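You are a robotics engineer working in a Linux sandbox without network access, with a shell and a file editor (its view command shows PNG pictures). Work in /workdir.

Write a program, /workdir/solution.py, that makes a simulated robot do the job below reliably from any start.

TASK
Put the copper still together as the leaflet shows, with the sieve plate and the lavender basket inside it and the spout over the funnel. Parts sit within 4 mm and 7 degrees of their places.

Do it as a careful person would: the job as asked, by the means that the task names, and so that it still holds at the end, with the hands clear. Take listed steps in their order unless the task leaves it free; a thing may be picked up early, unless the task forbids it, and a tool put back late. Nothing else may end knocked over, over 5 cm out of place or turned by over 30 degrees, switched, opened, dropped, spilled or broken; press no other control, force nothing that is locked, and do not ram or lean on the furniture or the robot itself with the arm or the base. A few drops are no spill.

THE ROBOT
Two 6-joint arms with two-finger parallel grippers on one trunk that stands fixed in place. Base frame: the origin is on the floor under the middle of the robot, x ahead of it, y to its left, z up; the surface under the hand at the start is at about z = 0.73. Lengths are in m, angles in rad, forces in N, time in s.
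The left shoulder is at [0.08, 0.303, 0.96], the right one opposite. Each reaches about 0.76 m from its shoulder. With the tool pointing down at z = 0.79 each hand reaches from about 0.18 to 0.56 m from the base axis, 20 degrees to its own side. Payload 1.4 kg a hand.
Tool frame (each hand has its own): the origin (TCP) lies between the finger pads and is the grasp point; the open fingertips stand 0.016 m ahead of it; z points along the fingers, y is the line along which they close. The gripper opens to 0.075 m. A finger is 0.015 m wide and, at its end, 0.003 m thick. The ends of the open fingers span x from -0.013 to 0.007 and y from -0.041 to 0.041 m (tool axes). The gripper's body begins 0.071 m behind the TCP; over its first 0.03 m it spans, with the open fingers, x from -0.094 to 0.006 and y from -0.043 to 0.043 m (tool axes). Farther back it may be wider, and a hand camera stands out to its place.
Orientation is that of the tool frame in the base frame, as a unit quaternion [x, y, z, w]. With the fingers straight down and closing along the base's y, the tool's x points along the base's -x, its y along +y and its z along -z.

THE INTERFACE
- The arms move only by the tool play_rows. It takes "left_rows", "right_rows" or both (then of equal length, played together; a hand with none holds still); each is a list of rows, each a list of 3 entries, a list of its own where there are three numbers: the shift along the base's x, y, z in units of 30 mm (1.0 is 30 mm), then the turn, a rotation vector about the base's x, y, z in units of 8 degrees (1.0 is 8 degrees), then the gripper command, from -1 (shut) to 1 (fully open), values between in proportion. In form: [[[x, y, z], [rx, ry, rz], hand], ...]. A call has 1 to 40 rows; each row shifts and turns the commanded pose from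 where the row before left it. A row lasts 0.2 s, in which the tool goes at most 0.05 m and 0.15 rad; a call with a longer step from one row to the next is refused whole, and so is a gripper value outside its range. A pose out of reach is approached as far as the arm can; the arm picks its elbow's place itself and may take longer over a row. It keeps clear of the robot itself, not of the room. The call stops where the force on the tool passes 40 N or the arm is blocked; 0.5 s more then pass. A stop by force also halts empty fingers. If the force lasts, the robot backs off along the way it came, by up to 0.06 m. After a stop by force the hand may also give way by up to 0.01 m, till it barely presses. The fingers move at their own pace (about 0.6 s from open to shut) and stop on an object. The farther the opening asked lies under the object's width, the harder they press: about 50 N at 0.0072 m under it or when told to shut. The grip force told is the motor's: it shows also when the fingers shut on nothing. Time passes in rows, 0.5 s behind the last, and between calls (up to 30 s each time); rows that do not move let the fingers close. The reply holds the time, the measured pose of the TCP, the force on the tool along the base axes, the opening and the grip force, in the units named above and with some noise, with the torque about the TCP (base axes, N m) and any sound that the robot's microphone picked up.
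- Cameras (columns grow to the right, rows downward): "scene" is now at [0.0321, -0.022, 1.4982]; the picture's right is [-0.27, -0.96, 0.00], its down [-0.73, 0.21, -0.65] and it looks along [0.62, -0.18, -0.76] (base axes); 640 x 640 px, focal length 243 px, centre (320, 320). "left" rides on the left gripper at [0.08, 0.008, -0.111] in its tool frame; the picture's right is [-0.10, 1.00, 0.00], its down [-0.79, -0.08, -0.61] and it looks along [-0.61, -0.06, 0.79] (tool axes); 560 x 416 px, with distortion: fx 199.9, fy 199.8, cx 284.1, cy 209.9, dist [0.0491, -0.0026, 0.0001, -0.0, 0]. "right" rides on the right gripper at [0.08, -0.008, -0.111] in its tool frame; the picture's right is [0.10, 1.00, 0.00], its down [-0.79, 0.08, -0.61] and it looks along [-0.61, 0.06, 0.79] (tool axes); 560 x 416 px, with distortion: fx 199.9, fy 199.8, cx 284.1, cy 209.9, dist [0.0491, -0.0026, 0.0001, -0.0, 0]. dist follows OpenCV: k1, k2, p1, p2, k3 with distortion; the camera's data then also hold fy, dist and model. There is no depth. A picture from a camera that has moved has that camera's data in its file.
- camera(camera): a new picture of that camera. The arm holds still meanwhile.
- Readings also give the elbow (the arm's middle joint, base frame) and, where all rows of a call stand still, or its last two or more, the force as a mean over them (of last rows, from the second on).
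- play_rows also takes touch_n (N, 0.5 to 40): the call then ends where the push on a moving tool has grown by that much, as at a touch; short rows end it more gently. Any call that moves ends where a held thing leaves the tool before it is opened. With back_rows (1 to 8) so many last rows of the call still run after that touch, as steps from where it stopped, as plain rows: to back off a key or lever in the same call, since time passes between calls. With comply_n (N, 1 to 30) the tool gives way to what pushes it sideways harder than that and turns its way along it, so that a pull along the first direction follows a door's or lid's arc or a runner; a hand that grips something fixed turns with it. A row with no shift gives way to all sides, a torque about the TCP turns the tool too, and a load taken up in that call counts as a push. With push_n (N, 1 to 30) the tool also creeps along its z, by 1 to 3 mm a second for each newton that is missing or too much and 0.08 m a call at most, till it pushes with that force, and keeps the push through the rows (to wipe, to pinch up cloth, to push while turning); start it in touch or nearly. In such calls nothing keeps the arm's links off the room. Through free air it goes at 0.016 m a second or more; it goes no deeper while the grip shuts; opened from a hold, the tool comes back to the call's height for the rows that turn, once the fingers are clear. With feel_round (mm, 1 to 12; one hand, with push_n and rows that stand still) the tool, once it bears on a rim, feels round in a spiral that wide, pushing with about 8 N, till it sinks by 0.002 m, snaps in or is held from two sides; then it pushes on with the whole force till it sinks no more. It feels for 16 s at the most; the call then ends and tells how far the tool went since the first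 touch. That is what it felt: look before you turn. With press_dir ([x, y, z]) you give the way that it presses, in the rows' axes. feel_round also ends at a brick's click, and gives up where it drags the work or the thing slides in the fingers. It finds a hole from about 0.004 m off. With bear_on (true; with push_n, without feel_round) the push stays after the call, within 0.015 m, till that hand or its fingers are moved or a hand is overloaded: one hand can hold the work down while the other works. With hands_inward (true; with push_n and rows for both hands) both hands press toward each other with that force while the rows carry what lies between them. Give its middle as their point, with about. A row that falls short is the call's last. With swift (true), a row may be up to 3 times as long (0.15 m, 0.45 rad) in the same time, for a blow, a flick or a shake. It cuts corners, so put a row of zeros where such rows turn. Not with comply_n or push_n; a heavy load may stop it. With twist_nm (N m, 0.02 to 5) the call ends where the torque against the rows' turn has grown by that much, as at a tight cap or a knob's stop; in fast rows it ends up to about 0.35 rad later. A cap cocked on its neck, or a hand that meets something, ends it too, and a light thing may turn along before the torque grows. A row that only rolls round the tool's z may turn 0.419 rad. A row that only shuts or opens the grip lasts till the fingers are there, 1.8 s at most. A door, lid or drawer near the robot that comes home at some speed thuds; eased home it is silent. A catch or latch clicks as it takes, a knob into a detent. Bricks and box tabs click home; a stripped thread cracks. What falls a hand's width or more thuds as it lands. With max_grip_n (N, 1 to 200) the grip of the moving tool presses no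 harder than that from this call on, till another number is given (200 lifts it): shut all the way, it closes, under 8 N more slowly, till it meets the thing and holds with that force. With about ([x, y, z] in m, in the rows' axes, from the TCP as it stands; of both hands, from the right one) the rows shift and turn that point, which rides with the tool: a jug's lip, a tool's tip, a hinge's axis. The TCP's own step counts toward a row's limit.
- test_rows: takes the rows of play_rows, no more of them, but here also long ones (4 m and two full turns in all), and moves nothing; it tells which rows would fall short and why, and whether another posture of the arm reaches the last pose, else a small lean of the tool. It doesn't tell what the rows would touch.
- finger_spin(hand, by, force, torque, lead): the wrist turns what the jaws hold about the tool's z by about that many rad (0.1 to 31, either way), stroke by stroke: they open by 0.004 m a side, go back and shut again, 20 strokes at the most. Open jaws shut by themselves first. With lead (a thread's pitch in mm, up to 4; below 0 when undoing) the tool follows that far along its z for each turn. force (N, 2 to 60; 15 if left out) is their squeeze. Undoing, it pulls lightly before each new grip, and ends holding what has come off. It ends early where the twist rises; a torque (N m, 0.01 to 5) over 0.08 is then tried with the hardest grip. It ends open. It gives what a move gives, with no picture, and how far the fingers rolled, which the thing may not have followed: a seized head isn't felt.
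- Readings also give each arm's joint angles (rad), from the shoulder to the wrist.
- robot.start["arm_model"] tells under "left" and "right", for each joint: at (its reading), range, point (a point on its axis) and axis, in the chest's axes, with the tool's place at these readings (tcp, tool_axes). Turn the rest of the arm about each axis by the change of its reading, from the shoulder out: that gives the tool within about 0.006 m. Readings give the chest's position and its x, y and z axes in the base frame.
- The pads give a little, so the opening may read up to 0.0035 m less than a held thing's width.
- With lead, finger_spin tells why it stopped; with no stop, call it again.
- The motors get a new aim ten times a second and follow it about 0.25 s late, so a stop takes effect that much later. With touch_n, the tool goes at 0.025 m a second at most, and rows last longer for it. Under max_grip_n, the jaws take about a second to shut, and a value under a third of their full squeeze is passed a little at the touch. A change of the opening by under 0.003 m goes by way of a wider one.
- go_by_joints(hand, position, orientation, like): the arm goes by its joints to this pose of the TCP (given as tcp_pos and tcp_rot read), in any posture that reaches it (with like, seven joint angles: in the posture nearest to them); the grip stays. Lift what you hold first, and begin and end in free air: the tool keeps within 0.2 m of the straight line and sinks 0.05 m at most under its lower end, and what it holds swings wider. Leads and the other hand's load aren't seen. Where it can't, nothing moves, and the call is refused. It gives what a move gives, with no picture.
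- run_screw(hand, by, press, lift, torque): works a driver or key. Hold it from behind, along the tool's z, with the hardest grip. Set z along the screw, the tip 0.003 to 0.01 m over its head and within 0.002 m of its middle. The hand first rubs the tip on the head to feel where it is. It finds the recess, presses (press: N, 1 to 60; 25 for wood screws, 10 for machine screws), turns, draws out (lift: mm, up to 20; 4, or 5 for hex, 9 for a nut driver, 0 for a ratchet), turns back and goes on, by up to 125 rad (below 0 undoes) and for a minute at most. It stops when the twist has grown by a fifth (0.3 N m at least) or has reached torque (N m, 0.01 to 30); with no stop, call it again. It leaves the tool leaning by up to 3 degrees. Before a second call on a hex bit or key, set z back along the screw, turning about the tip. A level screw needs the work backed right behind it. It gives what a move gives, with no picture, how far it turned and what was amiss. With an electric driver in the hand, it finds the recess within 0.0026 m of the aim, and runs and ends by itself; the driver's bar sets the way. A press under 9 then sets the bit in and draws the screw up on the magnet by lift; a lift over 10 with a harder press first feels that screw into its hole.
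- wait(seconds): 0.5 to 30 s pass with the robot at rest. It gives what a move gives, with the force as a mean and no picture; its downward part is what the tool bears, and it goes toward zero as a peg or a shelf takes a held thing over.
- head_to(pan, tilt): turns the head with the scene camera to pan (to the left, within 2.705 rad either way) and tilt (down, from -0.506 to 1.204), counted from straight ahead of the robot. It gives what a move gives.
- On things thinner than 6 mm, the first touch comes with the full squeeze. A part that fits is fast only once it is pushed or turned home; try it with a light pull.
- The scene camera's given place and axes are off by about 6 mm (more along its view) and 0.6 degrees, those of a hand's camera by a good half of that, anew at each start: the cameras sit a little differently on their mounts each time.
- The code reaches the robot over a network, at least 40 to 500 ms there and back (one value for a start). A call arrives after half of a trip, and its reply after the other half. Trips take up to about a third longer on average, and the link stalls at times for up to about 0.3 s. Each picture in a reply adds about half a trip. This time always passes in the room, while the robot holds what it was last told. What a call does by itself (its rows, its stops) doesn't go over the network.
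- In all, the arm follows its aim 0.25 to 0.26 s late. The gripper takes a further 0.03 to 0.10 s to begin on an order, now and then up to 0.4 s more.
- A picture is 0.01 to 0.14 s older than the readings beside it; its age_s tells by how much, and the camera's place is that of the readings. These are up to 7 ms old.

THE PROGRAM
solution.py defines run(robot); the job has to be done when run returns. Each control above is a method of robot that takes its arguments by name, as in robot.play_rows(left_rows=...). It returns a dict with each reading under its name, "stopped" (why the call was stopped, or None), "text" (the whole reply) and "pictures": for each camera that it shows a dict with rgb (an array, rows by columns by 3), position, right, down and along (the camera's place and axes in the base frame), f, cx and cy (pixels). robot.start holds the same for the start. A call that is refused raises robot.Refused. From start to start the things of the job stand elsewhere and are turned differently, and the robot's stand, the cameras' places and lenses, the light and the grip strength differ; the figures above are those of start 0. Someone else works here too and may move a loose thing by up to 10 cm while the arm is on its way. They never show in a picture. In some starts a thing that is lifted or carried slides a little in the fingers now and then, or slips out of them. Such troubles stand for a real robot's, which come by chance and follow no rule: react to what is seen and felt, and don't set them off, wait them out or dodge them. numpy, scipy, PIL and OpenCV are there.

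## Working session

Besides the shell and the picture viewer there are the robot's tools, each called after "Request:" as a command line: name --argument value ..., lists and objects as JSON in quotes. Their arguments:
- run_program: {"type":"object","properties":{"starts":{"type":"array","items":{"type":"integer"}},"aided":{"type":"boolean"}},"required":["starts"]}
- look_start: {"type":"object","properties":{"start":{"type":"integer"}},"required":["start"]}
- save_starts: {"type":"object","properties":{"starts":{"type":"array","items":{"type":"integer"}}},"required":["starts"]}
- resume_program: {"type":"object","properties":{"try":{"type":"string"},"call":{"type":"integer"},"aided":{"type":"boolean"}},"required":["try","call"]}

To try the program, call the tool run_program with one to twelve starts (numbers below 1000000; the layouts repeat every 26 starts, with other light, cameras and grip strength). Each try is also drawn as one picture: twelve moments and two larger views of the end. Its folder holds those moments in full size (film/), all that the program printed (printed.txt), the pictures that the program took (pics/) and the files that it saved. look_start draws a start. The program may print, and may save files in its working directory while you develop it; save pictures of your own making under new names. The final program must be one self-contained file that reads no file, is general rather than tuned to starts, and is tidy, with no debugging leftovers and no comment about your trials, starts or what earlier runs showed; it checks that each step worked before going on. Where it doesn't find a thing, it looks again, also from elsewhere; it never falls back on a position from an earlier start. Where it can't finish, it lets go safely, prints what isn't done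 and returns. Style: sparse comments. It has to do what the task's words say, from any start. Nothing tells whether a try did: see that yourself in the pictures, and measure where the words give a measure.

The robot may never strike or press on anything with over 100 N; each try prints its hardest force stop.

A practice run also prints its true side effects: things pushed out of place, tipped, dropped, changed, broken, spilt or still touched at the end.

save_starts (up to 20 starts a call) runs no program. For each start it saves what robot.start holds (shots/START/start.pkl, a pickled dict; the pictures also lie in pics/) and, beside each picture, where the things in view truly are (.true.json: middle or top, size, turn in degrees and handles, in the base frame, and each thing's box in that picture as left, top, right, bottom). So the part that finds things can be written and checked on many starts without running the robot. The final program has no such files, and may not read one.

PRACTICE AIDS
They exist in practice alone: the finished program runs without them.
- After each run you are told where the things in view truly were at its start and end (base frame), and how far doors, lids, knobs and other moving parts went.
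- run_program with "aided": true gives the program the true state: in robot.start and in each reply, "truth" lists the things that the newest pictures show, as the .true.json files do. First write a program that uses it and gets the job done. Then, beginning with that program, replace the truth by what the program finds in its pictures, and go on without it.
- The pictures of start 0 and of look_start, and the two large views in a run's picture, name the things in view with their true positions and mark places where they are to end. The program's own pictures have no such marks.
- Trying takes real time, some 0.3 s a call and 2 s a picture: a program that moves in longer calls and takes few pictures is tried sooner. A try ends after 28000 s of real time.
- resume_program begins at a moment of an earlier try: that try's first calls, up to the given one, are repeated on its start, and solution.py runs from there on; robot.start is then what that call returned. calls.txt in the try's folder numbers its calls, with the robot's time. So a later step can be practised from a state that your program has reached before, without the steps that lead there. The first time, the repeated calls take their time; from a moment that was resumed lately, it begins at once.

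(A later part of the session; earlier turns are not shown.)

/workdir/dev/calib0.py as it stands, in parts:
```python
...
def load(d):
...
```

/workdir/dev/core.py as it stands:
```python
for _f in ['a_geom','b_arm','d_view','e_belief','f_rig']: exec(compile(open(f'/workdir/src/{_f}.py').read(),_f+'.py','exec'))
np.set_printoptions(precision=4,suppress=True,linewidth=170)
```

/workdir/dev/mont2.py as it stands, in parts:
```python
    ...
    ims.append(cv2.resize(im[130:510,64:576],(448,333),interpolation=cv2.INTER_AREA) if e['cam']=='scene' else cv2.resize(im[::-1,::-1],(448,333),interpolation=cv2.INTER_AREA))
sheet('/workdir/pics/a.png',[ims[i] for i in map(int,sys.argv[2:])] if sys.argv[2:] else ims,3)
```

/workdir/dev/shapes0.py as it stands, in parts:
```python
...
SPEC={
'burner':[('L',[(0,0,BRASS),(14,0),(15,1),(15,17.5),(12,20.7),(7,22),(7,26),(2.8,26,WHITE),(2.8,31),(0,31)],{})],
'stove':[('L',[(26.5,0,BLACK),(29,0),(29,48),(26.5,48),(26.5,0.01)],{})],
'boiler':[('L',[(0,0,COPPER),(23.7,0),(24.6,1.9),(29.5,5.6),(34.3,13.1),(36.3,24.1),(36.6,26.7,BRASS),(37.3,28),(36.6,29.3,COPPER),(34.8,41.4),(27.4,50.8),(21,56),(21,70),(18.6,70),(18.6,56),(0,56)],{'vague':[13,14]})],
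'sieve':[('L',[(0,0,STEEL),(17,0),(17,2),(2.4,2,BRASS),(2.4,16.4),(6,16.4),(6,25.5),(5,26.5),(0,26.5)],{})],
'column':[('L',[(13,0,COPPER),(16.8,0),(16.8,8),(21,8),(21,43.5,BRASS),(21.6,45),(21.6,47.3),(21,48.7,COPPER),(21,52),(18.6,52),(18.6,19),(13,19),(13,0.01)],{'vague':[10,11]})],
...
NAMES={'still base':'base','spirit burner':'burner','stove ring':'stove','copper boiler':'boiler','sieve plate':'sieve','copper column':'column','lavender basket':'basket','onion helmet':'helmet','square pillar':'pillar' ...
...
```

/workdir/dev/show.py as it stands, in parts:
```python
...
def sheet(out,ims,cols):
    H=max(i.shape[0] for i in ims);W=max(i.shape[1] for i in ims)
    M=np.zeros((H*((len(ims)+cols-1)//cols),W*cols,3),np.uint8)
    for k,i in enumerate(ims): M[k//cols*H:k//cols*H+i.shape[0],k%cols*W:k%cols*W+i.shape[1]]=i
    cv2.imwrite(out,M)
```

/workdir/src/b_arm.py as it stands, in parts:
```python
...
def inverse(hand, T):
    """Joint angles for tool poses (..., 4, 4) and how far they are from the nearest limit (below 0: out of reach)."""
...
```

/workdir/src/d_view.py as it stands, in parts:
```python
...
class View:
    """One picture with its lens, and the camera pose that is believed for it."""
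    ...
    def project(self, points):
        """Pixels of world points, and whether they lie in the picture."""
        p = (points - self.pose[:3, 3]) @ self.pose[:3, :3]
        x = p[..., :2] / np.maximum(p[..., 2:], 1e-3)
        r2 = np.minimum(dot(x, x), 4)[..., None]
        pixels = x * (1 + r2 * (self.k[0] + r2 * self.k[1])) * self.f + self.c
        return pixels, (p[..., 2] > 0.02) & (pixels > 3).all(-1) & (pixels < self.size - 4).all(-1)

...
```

Request:
run_program --starts '[14,15,16,17,18,19,20,21,22,24,25]' --aided true

```text
start 14: the program ran to its end; ended at 43 s after 31 calls; force stops 0; side effects: none; picture: runs/013_start14/film.png
truly, at the start (base frame, m): still base middle [0.312, 0.033, 0.741], turned 56.0 degrees; spirit burner middle [0.316, 0.334, 0.758], turned 4.0 degrees; stove ring middle [0.291, 0.41, 0.766], turned 94.0 degrees; copper boiler middle [0.587, 0.422, 0.765], turned -170.0 degrees; sieve plate middle [0.387, 0.366, 0.754], turned -145.0 degrees; copper column middle [0.306, 0.262, 0.764], turned -89.0 degrees; lavender basket middle [0.423, 0.262, 0.761], turned -108.0 degrees; square pillar middle [0.25, -0.185, 0.773], turned -90.0 degrees; blue receiving flask middle [0.494, -0.055, 0.754], turned 36.0 degrees; porcelain funnel middle [0.319, -0.41, 0.745], turned -68.0 degrees; cooling bucket middle [0.35, -0.224, 0.781], turned -163.0 degrees; cooling coil middle [0.373, -0.42, 0.755], turned 178.0 degrees; swan neck middle [0.467, -0.257, 0.782], turned -90.0 degrees; thermometer middle [0.204, -0.2, 0.745], turned -124.0 degrees; boiler board middle [0.31, 0.314, 0.736], turned -89.0 degrees; cooler board middle [0.355, -0.256, 0.766], turned -90.0 degrees
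truly, at the end (base frame, m): still base middle [0.312, 0.033, 0.741], turned 56.0 degrees; spirit burner middle [0.316, 0.334, 0.758], turned 4.0 degrees; stove ring middle [0.291, 0.41, 0.766], turned 94.0 degrees; copper boiler middle [0.587, 0.422, 0.765], turned -170.0 degrees; sieve plate middle [0.387, 0.366, 0.754], turned -145.0 degrees; copper column middle [0.306, 0.262, 0.764], turned -89.0 degrees; lavender basket middle [0.423, 0.262, 0.761], turned -108.0 degrees; onion helmet middle [0.188, 0.432, 0.76], turned -95.0 degrees; square pillar middle [0.25, -0.185, 0.773], turned -90.0 degrees; blue receiving flask middle [0.494, -0.055, 0.754], turned 36.0 degrees; porcelain funnel middle [0.319, -0.41, 0.745], turned -68.0 degrees; cooling bucket middle [0.35, -0.224, 0.781], turned -163.0 degrees; cooling coil middle [0.373, -0.42, 0.755], turned 178.0 degrees; swan neck middle [0.467, -0.257, 0.782], turned -90.0 degrees; thermometer middle [0.204, -0.2, 0.745], turned -124.0 degrees; boiler board middle [0.31, 0.314, 0.736], turned -89.0 degrees

start 15: the program ran to its end; ended at 50 s after 31 calls; force stops 0; side effects: none; picture: runs/013_start15/film.png
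truly, at the start (base frame, m): still base middle [0.403, -0.028, 0.741], turned -92.0 degrees; spirit burner middle [0.328, 0.279, 0.758], turned 80.0 degrees; stove ring middle [0.395, 0.39, 0.754], turned 89.0 degrees; copper boiler middle [0.477, 0.312, 0.773], turned -90.0 degrees; sieve plate middle [0.32, 0.38, 0.743], turned -91.0 degrees; copper column middle [0.283, 0.112, 0.756], turned -131.0 degrees; lavender basket middle [0.394, 0.275, 0.761], turned -77.0 degrees; onion helmet middle [0.477, 0.208, 0.766], turned -90.0 degrees; square pillar middle [0.311, -0.26, 0.773], turned -87.0 degrees; blue receiving flask middle [0.471, -0.465, 0.747], turned -173.0 degrees; porcelain funnel middle [0.255, -0.33, 0.741], turned -139.0 degrees; cooling bucket middle [0.352, -0.477, 0.765], turned -131.0 degrees; cooling coil middle [0.535, -0.141, 0.769], turned 82.0 degrees; swan neck middle [0.531, -0.318, 0.782], turned -87.0 degrees; thermometer middle [0.288, -0.103, 0.745], turned 33.0 degrees; boiler board middle [0.385, 0.26, 0.736], turned -90.0 degrees
truly, at the end (base frame, m): still base middle [0.403, -0.028, 0.741], turned -92.0 degrees; spirit burner middle [0.328, 0.279, 0.758], turned 80.0 degrees; stove ring middle [0.395, 0.39, 0.754], turned 89.0 degrees; copper boiler middle [0.477, 0.312, 0.773], turned -90.0 degrees; sieve plate middle [0.32, 0.38, 0.743], turned -91.0 degrees; copper column middle [0.283, 0.112, 0.756], turned -131.0 degrees; lavender basket middle [0.394, 0.275, 0.761], turned -77.0 degrees; onion helmet middle [0.477, 0.208, 0.766], turned -90.0 degrees; square pillar middle [0.311, -0.26, 0.773], turned -87.0 degrees; blue receiving flask middle [0.471, -0.465, 0.747], turned -173.0 degrees; porcelain funnel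 middle [0.255, -0.33, 0.741], turned -139.0 degrees; cooling bucket middle [0.352, -0.477, 0.765], turned -131.0 degrees; cooling coil middle [0.535, -0.141, 0.769], turned 82.0 degrees; swan neck middle [0.531, -0.318, 0.782], turned -87.0 degrees; thermometer middle [0.288, -0.103, 0.745], turned 33.0 degrees; boiler board middle [0.385, 0.26, 0.736], turned -90.0 degrees

start 16: the program ran to its end; ended at 48 s after 31 calls; force stops 0; side effects: none; picture: runs/013_start16/film.png
truly, at the start (base frame, m): still base middle [0.376, -0.025, 0.741], turned -95.0 degrees; spirit burner middle [0.412, 0.226, 0.758], turned -32.0 degrees; stove ring middle [0.51, 0.328, 0.766], turned -149.0 degrees; copper boiler middle [0.659, 0.395, 0.765], turned -146.0 degrees; sieve plate middle [0.408, 0.299, 0.755], turned -92.0 degrees; copper column middle [0.371, 0.448, 0.756], turned -77.0 degrees; lavender basket middle [0.579, 0.234, 0.761], turned 21.0 degrees; onion helmet middle [0.526, 0.081, 0.758], turned -8.0 degrees; square pillar middle [0.33, -0.24, 0.773], turned -90.0 degrees; blue receiving flask middle [0.505, -0.402, 0.77], turned 16.0 degrees; porcelain funnel middle [0.446, -0.458, 0.745], turned 161.0 degrees; cooling bucket middle [0.466, -0.254, 0.781], turned -65.0 degrees; cooling coil middle [0.59, -0.054, 0.769], turned -170.0 degrees; swan neck middle [0.547, -0.31, 0.782], turned -90.0 degrees; thermometer middle [0.33, -0.365, 0.748], turned -90.0 degrees; cooler board middle [0.435, -0.31, 0.766], turned -90.0 degrees
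truly, at the end (base frame, m): still base middle [0.376, -0.025, 0.741], turned -95.0 degrees; spirit burner middle [0.412, 0.226, 0.758], turned -32.0 degrees; stove ring middle [0.51, 0.328, 0.766], turned -149.0 degrees; copper boiler middle [0.659, 0.395, 0.765], turned -146.0 degrees; sieve plate middle [0.408, 0.299, 0.755], turned -92.0 degrees; copper column middle [0.371, 0.448, 0.756], turned -77.0 degrees; lavender basket middle [0.579, 0.234, 0.761], turned 21.0 degrees; onion helmet middle [0.526, 0.081, 0.758], turned -8.0 degrees; square pillar middle [0.33, -0.24, 0.773], turned -90.0 degrees; blue receiving flask middle [0.505, -0.402, 0.77], turned 16.0 degrees; porcelain funnel middle [0.446, -0.458, 0.745], turned 161.0 degrees; cooling bucket middle [0.466, -0.254, 0.781], turned -65.0 degrees; cooling coil middle [0.59, -0.054, 0.769], turned -170.0 degrees; swan neck middle [0.547, -0.31, 0.782], turned -90.0 degrees; thermometer middle [0.33, -0.365, 0.748], turned -90.0 degrees; cooler board middle [0.435, -0.31, 0.766], turned -90.0 degrees

start 17: the program ran to its end; ended at 51 s after 31 calls; force stops 0; side effects: none; picture: runs/013_start17/film.png
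truly, at the start (base frame, m): still base middle [0.479, -0.04, 0.741], turned 1.0 degrees; spirit burner middle [0.508, 0.105, 0.746], turned -103.0 degrees; stove ring middle [0.463, 0.41, 0.754], turned -108.0 degrees; copper boiler middle [0.653, 0.411, 0.765], turned -103.0 degrees; sieve plate middle [0.481, 0.166, 0.755], turned -122.0 degrees; copper column middle [0.326, 0.115, 0.756], turned -155.0 degrees; lavender basket middle [0.3, 0.277, 0.744], turned 55.0 degrees; onion helmet middle [0.581, 0.077, 0.758], turned 169.0 degrees; square pillar middle [0.38, -0.24, 0.773], turned -90.0 degrees; blue receiving flask middle [0.353, -0.451, 0.754], turned 161.0 degrees; porcelain funnel middle [0.623, -0.154, 0.745], turned 166.0 degrees; cooling bucket middle [0.457, -0.273, 0.781], turned 115.0 degrees; cooling coil middle [0.455, -0.448, 0.769], turned 88.0 degrees; swan neck middle [0.597, -0.31, 0.782], turned -90.0 degrees; thermometer middle [0.403, -0.16, 0.745], turned -136.0 degrees; cooler board middle [0.485, -0.31, 0.766], turned -90.0 degrees
truly, at the end (base frame, m): still base middle [0.479, -0.04, 0.741], turned 1.0 degrees; spirit burner middle [0.508, 0.105, 0.746], turned -103.0 degrees; stove ring middle [0.463, 0.41, 0.754], turned -108.0 degrees; copper boiler middle [0.653, 0.411, 0.765], turned -103.0 degrees; sieve plate middle [0.481, 0.166, 0.755], turned -122.0 degrees; copper column middle [0.326, 0.115, 0.756], turned -155.0 degrees; lavender basket middle [0.3, 0.277, 0.744], turned 55.0 degrees; onion helmet middle [0.581, 0.077, 0.758], turned 169.0 degrees; square pillar middle [0.38, -0.24, 0.773], turned -90.0 degrees; blue receiving flask middle [0.353, -0.451, 0.754], turned 161.0 degrees; porcelain funnel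 middle [0.623, -0.154, 0.745], turned 166.0 degrees; cooling bucket middle [0.457, -0.273, 0.781], turned 115.0 degrees; cooling coil middle [0.455, -0.448, 0.769], turned 88.0 degrees; swan neck middle [0.597, -0.31, 0.782], turned -90.0 degrees; thermometer middle [0.403, -0.16, 0.745], turned -136.0 degrees; cooler board middle [0.485, -0.31, 0.766], turned -90.0 degrees

start 18: the program ran to its end; ended at 50 s after 31 calls; force stops 0; side effects: none; picture: runs/013_start18/film.png
truly, at the start (base frame, m): still base middle [0.483, -0.204, 0.741], turned -87.0 degrees; spirit burner middle [0.467, 0.005, 0.757], turned -166.0 degrees; stove ring middle [0.533, 0.212, 0.754], turned -142.0 degrees; copper boiler middle [0.577, 0.112, 0.773], turned -90.0 degrees; sieve plate middle [0.48, 0.129, 0.755], turned 146.0 degrees; copper column middle [0.685, -0.129, 0.756], turned -67.0 degrees; lavender basket middle [0.489, 0.064, 0.761], turned 24.0 degrees; onion helmet middle [0.326, -0.204, 0.758], turned -94.0 degrees; square pillar middle [0.38, -0.44, 0.773], turned -90.0 degrees; blue receiving flask middle [0.632, -0.361, 0.754], turned 90.0 degrees; porcelain funnel middle [0.325, -0.323, 0.745], turned 118.0 degrees; cooling bucket middle [0.478, -0.658, 0.77], turned -128.0 degrees; cooling coil middle [0.487, -0.422, 0.785], turned -99.0 degrees; swan neck middle [0.597, -0.51, 0.782], turned -90.0 degrees; thermometer middle [0.33, -0.515, 0.745], turned -120.0 degrees; cooler board middle [0.485, -0.51, 0.766], turned -90.0 degrees
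truly, at the end (base frame, m): still base middle [0.483, -0.204, 0.741], turned -87.0 degrees; spirit burner middle [0.467, 0.005, 0.757], turned -166.0 degrees; stove ring middle [0.533, 0.212, 0.754], turned -142.0 degrees; copper boiler middle [0.577, 0.112, 0.773], turned -90.0 degrees; sieve plate middle [0.48, 0.129, 0.755], turned 146.0 degrees; copper column middle [0.685, -0.129, 0.756], turned -67.0 degrees; lavender basket middle [0.489, 0.064, 0.761], turned 24.0 degrees; onion helmet middle [0.326, -0.204, 0.758], turned -94.0 degrees; square pillar middle [0.38, -0.44, 0.773], turned -90.0 degrees; blue receiving flask middle [0.632, -0.361, 0.754], turned 90.0 degrees; porcelain funnel middle [0.325, -0.323, 0.745], turned 118.0 degrees; cooling bucket middle [0.478, -0.658, 0.77], turned -128.0 degrees; cooling coil middle [0.487, -0.422, 0.785], turned -99.0 degrees; swan neck middle [0.597, -0.51, 0.782], turned -90.0 degrees; thermometer middle [0.33, -0.515, 0.745], turned -120.0 degrees; cooler board middle [0.485, -0.51, 0.766], turned -90.0 degrees

start 19: the program ran to its end; ended at 56 s after 31 calls; force stops 0; side effects: none; picture: runs/013_start19/film.png
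truly, at the start (base frame, m): still base middle [0.462, -0.18, 0.741], turned -93.0 degrees; spirit burner middle [0.276, 0.168, 0.745], turned 88.0 degrees; stove ring middle [0.457, 0.147, 0.766], turned 17.0 degrees; copper boiler middle [0.656, 0.211, 0.765], turned 31.0 degrees; sieve plate middle [0.32, 0.244, 0.743], turned 176.0 degrees; copper column middle [0.626, -0.053, 0.756], turned 107.0 degrees; lavender basket middle [0.59, -0.17, 0.749], turned 162.0 degrees; onion helmet middle [0.546, 0.053, 0.766], turned -87.0 degrees; square pillar middle [0.33, -0.39, 0.773], turned -90.0 degrees; blue receiving flask middle [0.631, -0.373, 0.747], turned -103.0 degrees; porcelain funnel middle [0.335, -0.289, 0.745], turned 141.0 degrees; cooling bucket middle [0.313, -0.605, 0.765], turned 11.0 degrees; cooling coil middle [0.345, -0.206, 0.769], turned 49.0 degrees; swan neck middle [0.547, -0.46, 0.782], turned -90.0 degrees; thermometer middle [0.282, -0.471, 0.745], turned -172.0 degrees; boiler board middle [0.452, 0.101, 0.736], turned -87.0 degrees
truly, at the end (base frame, m): still base middle [0.462, -0.18, 0.741], turned -93.0 degrees; spirit burner middle [0.276, 0.168, 0.745], turned 88.0 degrees; stove ring middle [0.457, 0.147, 0.766], turned 17.0 degrees; copper boiler middle [0.656, 0.211, 0.765], turned 31.0 degrees; sieve plate middle [0.32, 0.244, 0.743], turned 176.0 degrees; copper column middle [0.626, -0.053, 0.756], turned 107.0 degrees; lavender basket middle [0.59, -0.17, 0.749], turned 162.0 degrees; onion helmet middle [0.546, 0.053, 0.766], turned -87.0 degrees; square pillar middle [0.33, -0.39, 0.773], turned -90.0 degrees; blue receiving flask middle [0.631, -0.373, 0.747], turned -103.0 degrees; porcelain funnel middle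 [0.335, -0.289, 0.745], turned 141.0 degrees; cooling bucket middle [0.313, -0.605, 0.765], turned 11.0 degrees; cooling coil middle [0.345, -0.206, 0.769], turned 49.0 degrees; swan neck middle [0.547, -0.46, 0.782], turned -90.0 degrees; thermometer middle [0.282, -0.471, 0.745], turned -172.0 degrees; cooler board middle [0.435, -0.46, 0.766], turned -90.0 degrees

start 20: the program ran to its end; ended at 45 s after 31 calls; force stops 0; side effects: none; picture: runs/013_start20/film.png
truly, at the start (base frame, m): still base middle [0.469, -0.218, 0.741], turned -80.0 degrees; spirit burner middle [0.479, 0.006, 0.754], turned 6.0 degrees; stove ring middle [0.599, 0.206, 0.754], turned 151.0 degrees; copper boiler middle [0.577, 0.112, 0.773], turned -90.0 degrees; sieve plate middle [0.342, -0.009, 0.755], turned 90.0 degrees; copper column middle [0.508, 0.238, 0.756], turned -84.0 degrees; lavender basket middle [0.621, -0.136, 0.749], turned 61.0 degrees; onion helmet middle [0.387, 0.242, 0.758], turned 25.0 degrees; square pillar middle [0.374, -0.437, 0.773], turned -91.0 degrees; blue receiving flask middle [0.349, -0.221, 0.754], turned -162.0 degrees; porcelain funnel middle [0.326, -0.296, 0.745], turned -146.0 degrees; cooling bucket middle [0.436, -0.669, 0.765], turned -73.0 degrees; cooling coil middle [0.445, -0.472, 0.785], turned -179.0 degrees; swan neck middle [0.59, -0.509, 0.782], turned -91.0 degrees; thermometer middle [0.623, -0.356, 0.745], turned -44.0 degrees; cooler board middle [0.478, -0.508, 0.766], turned -91.0 degrees
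truly, at the end (base frame, m): still base middle [0.469, -0.218, 0.741], turned -80.0 degrees; spirit burner middle [0.479, 0.006, 0.754], turned 6.0 degrees; stove ring middle [0.599, 0.206, 0.754], turned 151.0 degrees; copper boiler middle [0.577, 0.112, 0.773], turned -90.0 degrees; sieve plate middle [0.342, -0.009, 0.755], turned 90.0 degrees; copper column middle [0.508, 0.238, 0.756], turned -84.0 degrees; lavender basket middle [0.621, -0.136, 0.749], turned 61.0 degrees; onion helmet middle [0.387, 0.242, 0.758], turned 25.0 degrees; square pillar middle [0.374, -0.437, 0.773], turned -91.0 degrees; blue receiving flask middle [0.349, -0.221, 0.754], turned -162.0 degrees; porcelain funnel middle [0.326, -0.296, 0.745], turned -146.0 degrees; cooling bucket middle [0.436, -0.669, 0.765], turned -73.0 degrees; cooling coil middle [0.445, -0.472, 0.785], turned -179.0 degrees; swan neck middle [0.59, -0.509, 0.782], turned -91.0 degrees; thermometer middle [0.623, -0.356, 0.745], turned -44.0 degrees; cooler board middle [0.478, -0.508, 0.766], turned -91.0 degrees

start 21: the program ran to its end; ended at 43 s after 31 calls; force stops 0; side effects: none; picture: runs/013_start21/film.png
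truly, at the start (base frame, m): still base middle [0.488, 0.043, 0.741], turned -88.0 degrees; spirit burner middle [0.333, 0.194, 0.746], turned 164.0 degrees; stove ring middle [0.302, 0.327, 0.766], turned -20.0 degrees; copper boiler middle [0.553, 0.484, 0.765], turned -145.0 degrees; sieve plate middle [0.287, 0.436, 0.743], turned 42.0 degrees; copper column middle [0.43, 0.258, 0.764], turned -90.0 degrees; lavender basket middle [0.362, 0.11, 0.749], turned -165.0 degrees; onion helmet middle [0.448, 0.498, 0.758], turned 152.0 degrees; square pillar middle [0.33, -0.19, 0.773], turned -90.0 degrees; blue receiving flask middle [0.598, -0.308, 0.754], turned -125.0 degrees; porcelain funnel middle [0.301, -0.413, 0.745], turned 166.0 degrees; cooling bucket middle [0.45, -0.341, 0.781], turned -19.0 degrees; cooling coil middle [0.443, -0.216, 0.785], turned 159.0 degrees; swan neck middle [0.547, -0.26, 0.782], turned -90.0 degrees; thermometer middle [0.308, -0.019, 0.745], turned 159.0 degrees; boiler board middle [0.435, 0.31, 0.736], turned -90.0 degrees
truly, at the end (base frame, m): still base middle [0.488, 0.043, 0.741], turned -88.0 degrees; spirit burner middle [0.333, 0.194, 0.746], turned 164.0 degrees; stove ring middle [0.302, 0.327, 0.766], turned -20.0 degrees; copper boiler middle [0.553, 0.484, 0.765], turned -145.0 degrees; sieve plate middle [0.287, 0.436, 0.743], turned 42.0 degrees; copper column middle [0.43, 0.258, 0.764], turned -90.0 degrees; lavender basket middle [0.362, 0.11, 0.749], turned -165.0 degrees; onion helmet middle [0.448, 0.498, 0.758], turned 152.0 degrees; square pillar middle [0.33, -0.19, 0.773], turned -90.0 degrees; blue receiving flask middle [0.598, -0.308, 0.754], turned -125.0 degrees; porcelain funnel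 middle [0.301, -0.413, 0.745], turned 166.0 degrees; cooling bucket middle [0.45, -0.341, 0.781], turned -19.0 degrees; cooling coil middle [0.443, -0.216, 0.785], turned 159.0 degrees; swan neck middle [0.547, -0.26, 0.782], turned -90.0 degrees; thermometer middle [0.308, -0.019, 0.745], turned 159.0 degrees; boiler board middle [0.435, 0.31, 0.736], turned -90.0 degrees

start 22: the program ran to its end; ended at 44 s after 31 calls; force stops 0; side effects: none; picture: runs/013_start22/film.png
truly, at the start (base frame, m): still base middle [0.455, 0.007, 0.741], turned -87.0 degrees; spirit burner middle [0.287, 0.073, 0.746], turned 25.0 degrees; stove ring middle [0.41, 0.336, 0.766], turned -87.0 degrees; copper boiler middle [0.527, 0.362, 0.773], turned -90.0 degrees; sieve plate middle [0.349, 0.111, 0.743], turned 139.0 degrees; copper column middle [0.321, 0.183, 0.756], turned -112.0 degrees; lavender basket middle [0.399, 0.428, 0.754], turned 73.0 degrees; onion helmet middle [0.292, 0.469, 0.758], turned -78.0 degrees; square pillar middle [0.33, -0.19, 0.773], turned -90.0 degrees; blue receiving flask middle [0.382, -0.403, 0.747], turned -179.0 degrees; porcelain funnel middle [0.311, -0.071, 0.745], turned 95.0 degrees; cooling bucket middle [0.469, -0.31, 0.781], turned -1.0 degrees; cooling coil middle [0.571, 0.059, 0.769], turned 25.0 degrees; swan neck middle [0.547, -0.26, 0.782], turned -90.0 degrees; thermometer middle [0.608, -0.201, 0.745], turned 97.0 degrees; boiler board middle [0.435, 0.31, 0.736], turned -90.0 degrees
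truly, at the end (base frame, m): still base middle [0.455, 0.007, 0.741], turned -87.0 degrees; spirit burner middle [0.287, 0.073, 0.746], turned 25.0 degrees; stove ring middle [0.41, 0.336, 0.766], turned -87.0 degrees; copper boiler middle [0.527, 0.362, 0.773], turned -90.0 degrees; sieve plate middle [0.349, 0.111, 0.743], turned 139.0 degrees; copper column middle [0.321, 0.183, 0.756], turned -112.0 degrees; lavender basket middle [0.399, 0.428, 0.754], turned 73.0 degrees; onion helmet middle [0.292, 0.469, 0.758], turned -78.0 degrees; square pillar middle [0.33, -0.19, 0.773], turned -90.0 degrees; blue receiving flask middle [0.382, -0.403, 0.747], turned -179.0 degrees; porcelain funnel middle [0.311, -0.071, 0.745], turned 95.0 degrees; cooling bucket middle [0.469, -0.31, 0.781], turned -1.0 degrees; cooling coil middle [0.571, 0.059, 0.769], turned 25.0 degrees; swan neck middle [0.547, -0.26, 0.782], turned -90.0 degrees; thermometer middle [0.608, -0.201, 0.745], turned 97.0 degrees; boiler board middle [0.435, 0.31, 0.736], turned -90.0 degrees

start 24: the program ran to its end; ended at 47 s after 31 calls; force stops 0; side effects: none; picture: runs/013_start24/film.png
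truly, at the start (base frame, m): still base middle [0.419, 0.021, 0.741], turned -93.0 degrees; spirit burner middle [0.329, 0.289, 0.758], turned -15.0 degrees; stove ring middle [0.417, 0.23, 0.766], turned 72.0 degrees; copper boiler middle [0.477, 0.362, 0.773], turned -90.0 degrees; sieve plate middle [0.452, 0.443, 0.743], turned -69.0 degrees; copper column middle [0.544, 0.088, 0.756], turned 61.0 degrees; lavender basket middle [0.262, 0.436, 0.749], turned 6.0 degrees; square pillar middle [0.267, -0.211, 0.773], turned -83.0 degrees; blue receiving flask middle [0.524, -0.067, 0.754], turned 78.0 degrees; porcelain funnel middle [0.258, -0.066, 0.745], turned 140.0 degrees; cooling bucket middle [0.391, -0.372, 0.781], turned -104.0 degrees; cooling coil middle [0.38, -0.228, 0.785], turned 47.0 degrees; swan neck middle [0.491, -0.252, 0.782], turned -83.0 degrees; thermometer middle [0.469, -0.365, 0.745], turned 45.0 degrees; cooler board middle [0.38, -0.267, 0.766], turned -83.0 degrees; boiler board middle [0.385, 0.31, 0.736], turned -90.0 degrees
truly, at the end (base frame, m): still base middle [0.419, 0.021, 0.741], turned -93.0 degrees; spirit burner middle [0.329, 0.289, 0.758], turned -15.0 degrees; stove ring middle [0.417, 0.23, 0.766], turned 72.0 degrees; copper boiler middle [0.477, 0.362, 0.773], turned -90.0 degrees; sieve plate middle [0.452, 0.443, 0.743], turned -69.0 degrees; copper column middle [0.544, 0.088, 0.756], turned 61.0 degrees; lavender basket middle [0.262, 0.436, 0.749], turned 6.0 degrees; onion helmet middle [0.679, 0.388, 0.758], turned 47.0 degrees; square pillar middle [0.267, -0.211, 0.773], turned -83.0 degrees; blue receiving flask middle [0.524, -0.067, 0.754], turned 78.0 degrees; porcelain funnel middle [0.258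, -0.066, 0.745], turned 140.0 degrees; cooling bucket middle [0.391, -0.372, 0.781], turned -104.0 degrees; cooling coil middle [0.38, -0.228, 0.785], turned 47.0 degrees; swan neck middle [0.491, -0.252, 0.782], turned -83.0 degrees; thermometer middle [0.469, -0.365, 0.745], turned 45.0 degrees; cooler board middle [0.38, -0.267, 0.766], turned -83.0 degrees

start 25: the program ran to its end; ended at 47 s after 31 calls; force stops 0; side effects: none; picture: runs/013_start25/film.png
truly, at the start (base frame, m): still base middle [0.421, -0.072, 0.741], turned -55.0 degrees; spirit burner middle [0.514, 0.23, 0.758], turned 8.0 degrees; stove ring middle [0.449, 0.339, 0.754], turned 160.0 degrees; copper boiler middle [0.65, 0.359, 0.765], turned -102.0 degrees; sieve plate middle [0.436, 0.233, 0.755], turned -73.0 degrees; copper column middle [0.441, 0.148, 0.764], turned -91.0 degrees; lavender basket middle [0.348, 0.352, 0.749], turned -7.0 degrees; onion helmet middle [0.538, 0.147, 0.766], turned -91.0 degrees; square pillar middle [0.33, -0.29, 0.773], turned -90.0 degrees; blue receiving flask middle [0.409, -0.389, 0.77], turned 101.0 degrees; porcelain funnel middle [0.297, -0.474, 0.745], turned 101.0 degrees; cooling bucket middle [0.498, -0.523, 0.751], turned 25.0 degrees; cooling coil middle [0.464, -0.292, 0.785], turned -179.0 degrees; swan neck middle [0.547, -0.36, 0.782], turned -90.0 degrees; thermometer middle [0.37, -0.493, 0.745], turned -4.0 degrees; cooler board middle [0.435, -0.36, 0.766], turned -90.0 degrees
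truly, at the end (base frame, m): still base middle [0.421, -0.072, 0.741], turned -55.0 degrees; spirit burner middle [0.514, 0.23, 0.758], turned 8.0 degrees; stove ring middle [0.449, 0.339, 0.754], turned 160.0 degrees; copper boiler middle [0.65, 0.359, 0.765], turned -102.0 degrees; sieve plate middle [0.436, 0.233, 0.755], turned -73.0 degrees; copper column middle [0.441, 0.148, 0.764], turned -91.0 degrees; lavender basket middle [0.348, 0.352, 0.749], turned -7.0 degrees; onion helmet middle [0.538, 0.147, 0.766], turned -91.0 degrees; square pillar middle [0.33, -0.29, 0.773], turned -90.0 degrees; blue receiving flask middle [0.409, -0.389, 0.77], turned 101.0 degrees; porcelain funnel middle [0.297, -0.474, 0.745], turned 101.0 degrees; cooling bucket middle [0.498, -0.523, 0.751], turned 25.0 degrees; cooling coil middle [0.464, -0.292, 0.785], turned -179.0 degrees; swan neck middle [0.547, -0.36, 0.782], turned -90.0 degrees; thermometer middle [0.37, -0.493, 0.745], turned -4.0 degrees; cooler board middle [0.435, -0.36, 0.766], turned -90.0 degrees
```

```bash
cd /workdir/dev; cat > data.py <<'E'
import glob,pickle,json
from shapes0 import *
from show import *
def rundir(s): return [d for d in sorted(glob.glob(f'/workdir/runs/01[123]_start{s}'))][0]
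def survey(s):
    L=pickle.load(open(rundir(s)+'/log.pkl','rb'));V=[];truth={}
    for c in ['scene','left','right']:
        for t in json.load(open(f'/workdir/shots/{s}/pics/000_{c}.true.json'))['things']: truth[NAMES[t['name']]]=t
    for e in L:
        v=View(e['cam'],e['pic']);v.q={h:inverse(h,e['T'][h])[0] for h in HANDS};v.width=e['w'];V.append(v)
        for t in e['truth'] or []: truth[NAMES[t['name']]]=t
    return V,truth
E
cat > room2.py <<'E'
from data import *
ims=[];D={}
for s in range(26):
    V,tr=survey(s);v=V[0];D[s]=tr;p=tr['pillar']['centre']
    if len(tr)<17: print(s,len(tr))
    xs=np.arange(1.05,.05,-.005);ys=np.arange(.65,-.95,-.005);G=np.stack(np.broadcast_arrays(xs[:,None],ys[None],.73),-1)
    im=cv2.remap(v.rgb[...,::-1],v.project(G)[0].astype(np.float32),None,cv2.INTER_LINEAR)
    cv2.putText(im,str(s),(2,14),0,.5,(0,0,255));ims.append(im)
pickle.dump(D,open('truths.pkl','wb'))
sheet('/workdir/pics/a.png',ims,5)
E
python room2.py; cat ../runs/01[23]*/printed.txt
```

```text
Traceback (most recent call last):
  File "/workdir/dev/room2.py", line 4, in <module>
    V,tr=survey(s);v=V[0];D[s]=tr;p=tr['pillar']['centre']
         ~~~~~~^^^
  File "/workdir/dev/data.py", line 11, in survey
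    for t in e['truth'] or []: truth[NAMES[t['name']]]=t
                                     ~~~~~^^^^^^^^^^^
KeyError: 'still leaflet'
```

View /workdir/pics/a.png

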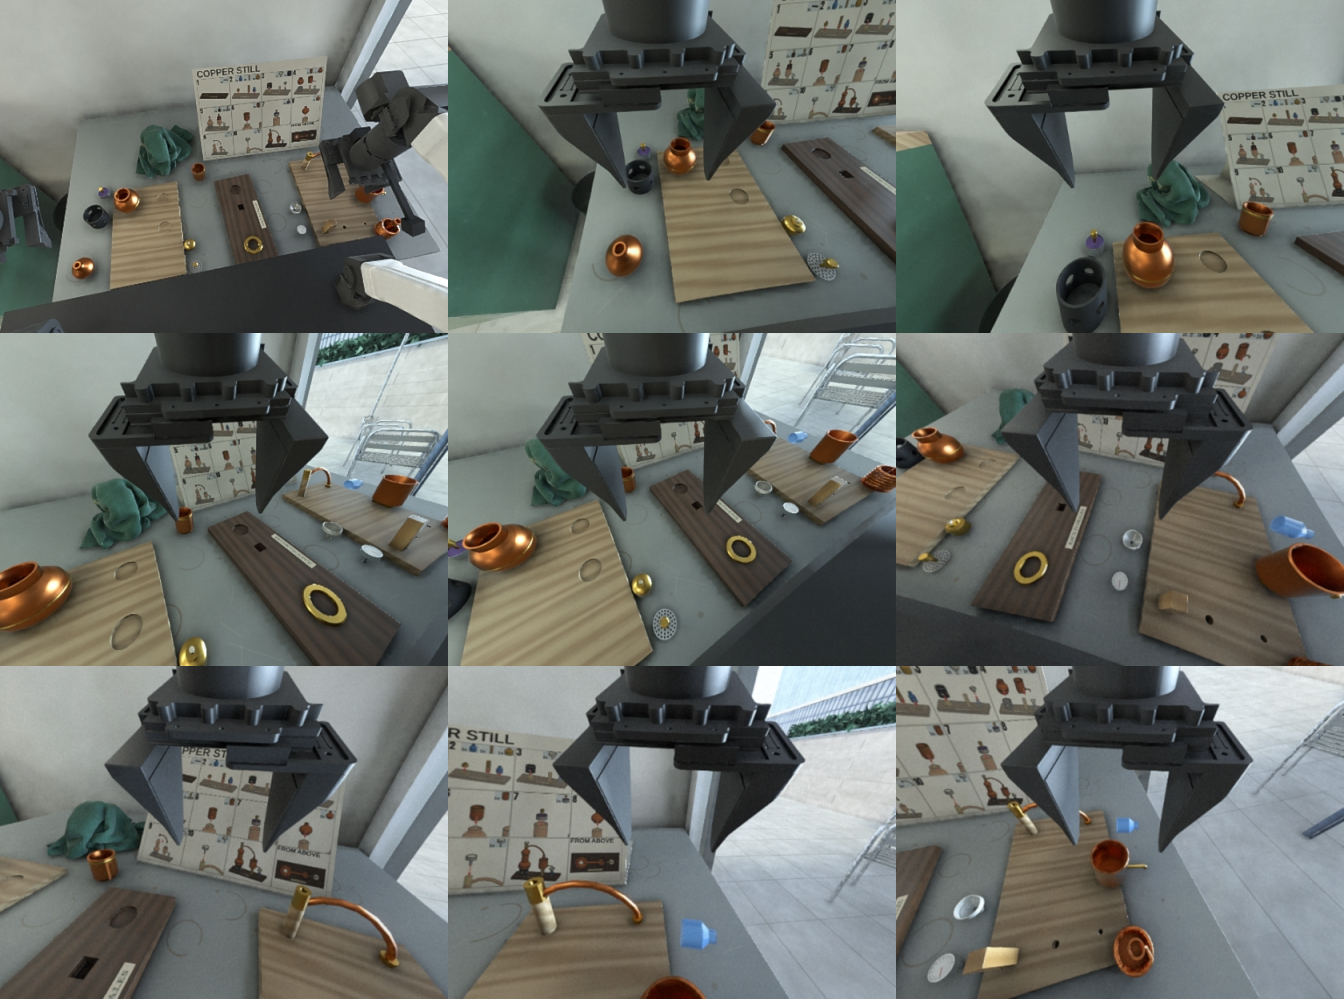

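```bash
cd /workdir/dev; sed -i "s/truth\[NAMES\[t\['name'\]\]\]=t/truth[NAMES.get(t['name'],t['name'])]=t/" data.py; python room2.py; python - <<'E'
import pickle
D=pickle.load(open('truths.pkl','rb'))
from shapes0 import *
for s,tr in D.items():
    print(s,[(n[:9],t['centre'],t['size'] if s<2 else '',t['yaw']) for n,t in tr.items() if n not in SPEC],tr.get('cooler board',{}).get('centre'))
E
```

```text
0 [('still lea', [0.809, -0.353, 0.863], [0.42, 0.193, 0.265], -88.0)] [0.479, -0.506, 0.766]
1 [('still lea', [0.754, -0.579, 0.863], [0.42, 0.193, 0.265], -87.0)] [0.477, -0.629, 0.766]
2 [] [0.435, -0.46, 0.766]
3 [] [0.435, -0.26, 0.766]
4 [] [0.483, -0.413, 0.766]
5 [] [0.482, -0.51, 0.766]
6 [] [0.385, -0.41, 0.766]
7 [] [0.477, -0.438, 0.766]Traceback (most recent call last):
  File "<stdin>", line 5, in <module>
KeyError: 'yaw'
```

```bash
cd /workdir/dev; python - <<'E'
import pickle
D=pickle.load(open('truths.pkl','rb'))
from shapes0 import *
for s,tr in D.items():
    print(s,[(n[:19],t.get('centre'),t.get('size') if 'leaf' not in n else '',t.get('yaw')) if 'yaw' in t else t for n,t in tr.items() if n not in SPEC],[n for n in SPEC if n not in tr])
E
```

```text
0 [('still leaflet', [0.809, -0.353, 0.863], '', -88.0)] []
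1 [('still leaflet', [0.754, -0.579, 0.863], '', -87.0)] []
2 [] []
3 [] []
4 [] []
5 [] []
6 [] []
7 [] []
8 [{'name': 'green t-shirt', 'centre': [0.763, -0.106, 0.762], 'corners': [[0.81, -0.223, 0.738], [0.862, -0.15, 0.732], [0.692, -0.006, 0.734], [0.662, -0.055, 0.734]], 'top_z': 0.841, 'own_corners': [[0.684, -0.11, 0.731], [0.756, -0.102, 0.731], [0.812, -0.204, 0.731], [0.708, -0.029, 0.731]], 'lies_open': 0.21, 'neck': [0.847, -0.128, 0.735]}, ('still leaflet', [0.81, -0.495, 0.863], '', -106.0)] []
9 [] []
10 [{'name': 'green t-shirt', 'centre': [0.713, -0.056, 0.762], 'corners': [[0.76, -0.174, 0.738], [0.812, -0.1, 0.732], [0.642, 0.043, 0.734], [0.612, -0.005, 0.734]], 'top_z': 0.841, 'own_corners': [[0.634, -0.061, 0.731], [0.706, -0.052, 0.731], [0.762, -0.154, 0.731], [0.658, 0.021, 0.731]], 'lies_open': 0.21, 'neck': [0.797, -0.078, 0.735]}] []
11 [] []
12 [{'name': 'green t-shirt', 'centre': [0.713, -0.056, 0.762], 'corners': [[0.76, -0.173, 0.738], [0.812, -0.1, 0.732], [0.642, 0.044, 0.734], [0.612, -0.005, 0.734]], 'top_z': 0.841, 'own_corners': [[0.634, -0.06, 0.731], [0.706, -0.052, 0.731], [0.762, -0.154, 0.731], [0.658, 0.021, 0.731]], 'lies_open': 0.21, 'neck': [0.797, -0.078, 0.735]}] []
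13 [{'name': 'green t-shirt', 'centre': [0.713, 0.244, 0.762], 'corners': [[0.761, 0.126, 0.738], [0.812, 0.2, 0.732], [0.643, 0.343, 0.734], [0.612, 0.295, 0.734]], 'top_z': 0.841, 'own_corners': [[0.634, 0.239, 0.731], [0.706, 0.248, 0.731], [0.762, 0.146, 0.731], [0.658, 0.321, 0.731]], 'lies_open': 0.21, 'neck': [0.797, 0.222, 0.735]}] []
14 [] []
15 [] []
16 [] []
17 [('still leaflet', [0.791, -0.252, 0.863], '', -81.0)] []
18 [] []
19 [] []
20 [] []
21 [{'name': 'green t-shirt', 'centre': [0.713, 0.244, 0.762], 'corners': [[0.761, 0.126, 0.738], [0.812, 0.2, 0.732], [0.643, 0.343, 0.734], [0.612, 0.295, 0.734]], 'top_z': 0.841, 'own_corners': [[0.634, 0.239, 0.731], [0.706, 0.248, 0.731], [0.762, 0.146, 0.731], [0.658, 0.321, 0.731]], 'lies_open': 0.21, 'neck': [0.797, 0.222, 0.735]}] []
22 [] []
23 [] []
24 [] []
25 [] []
```

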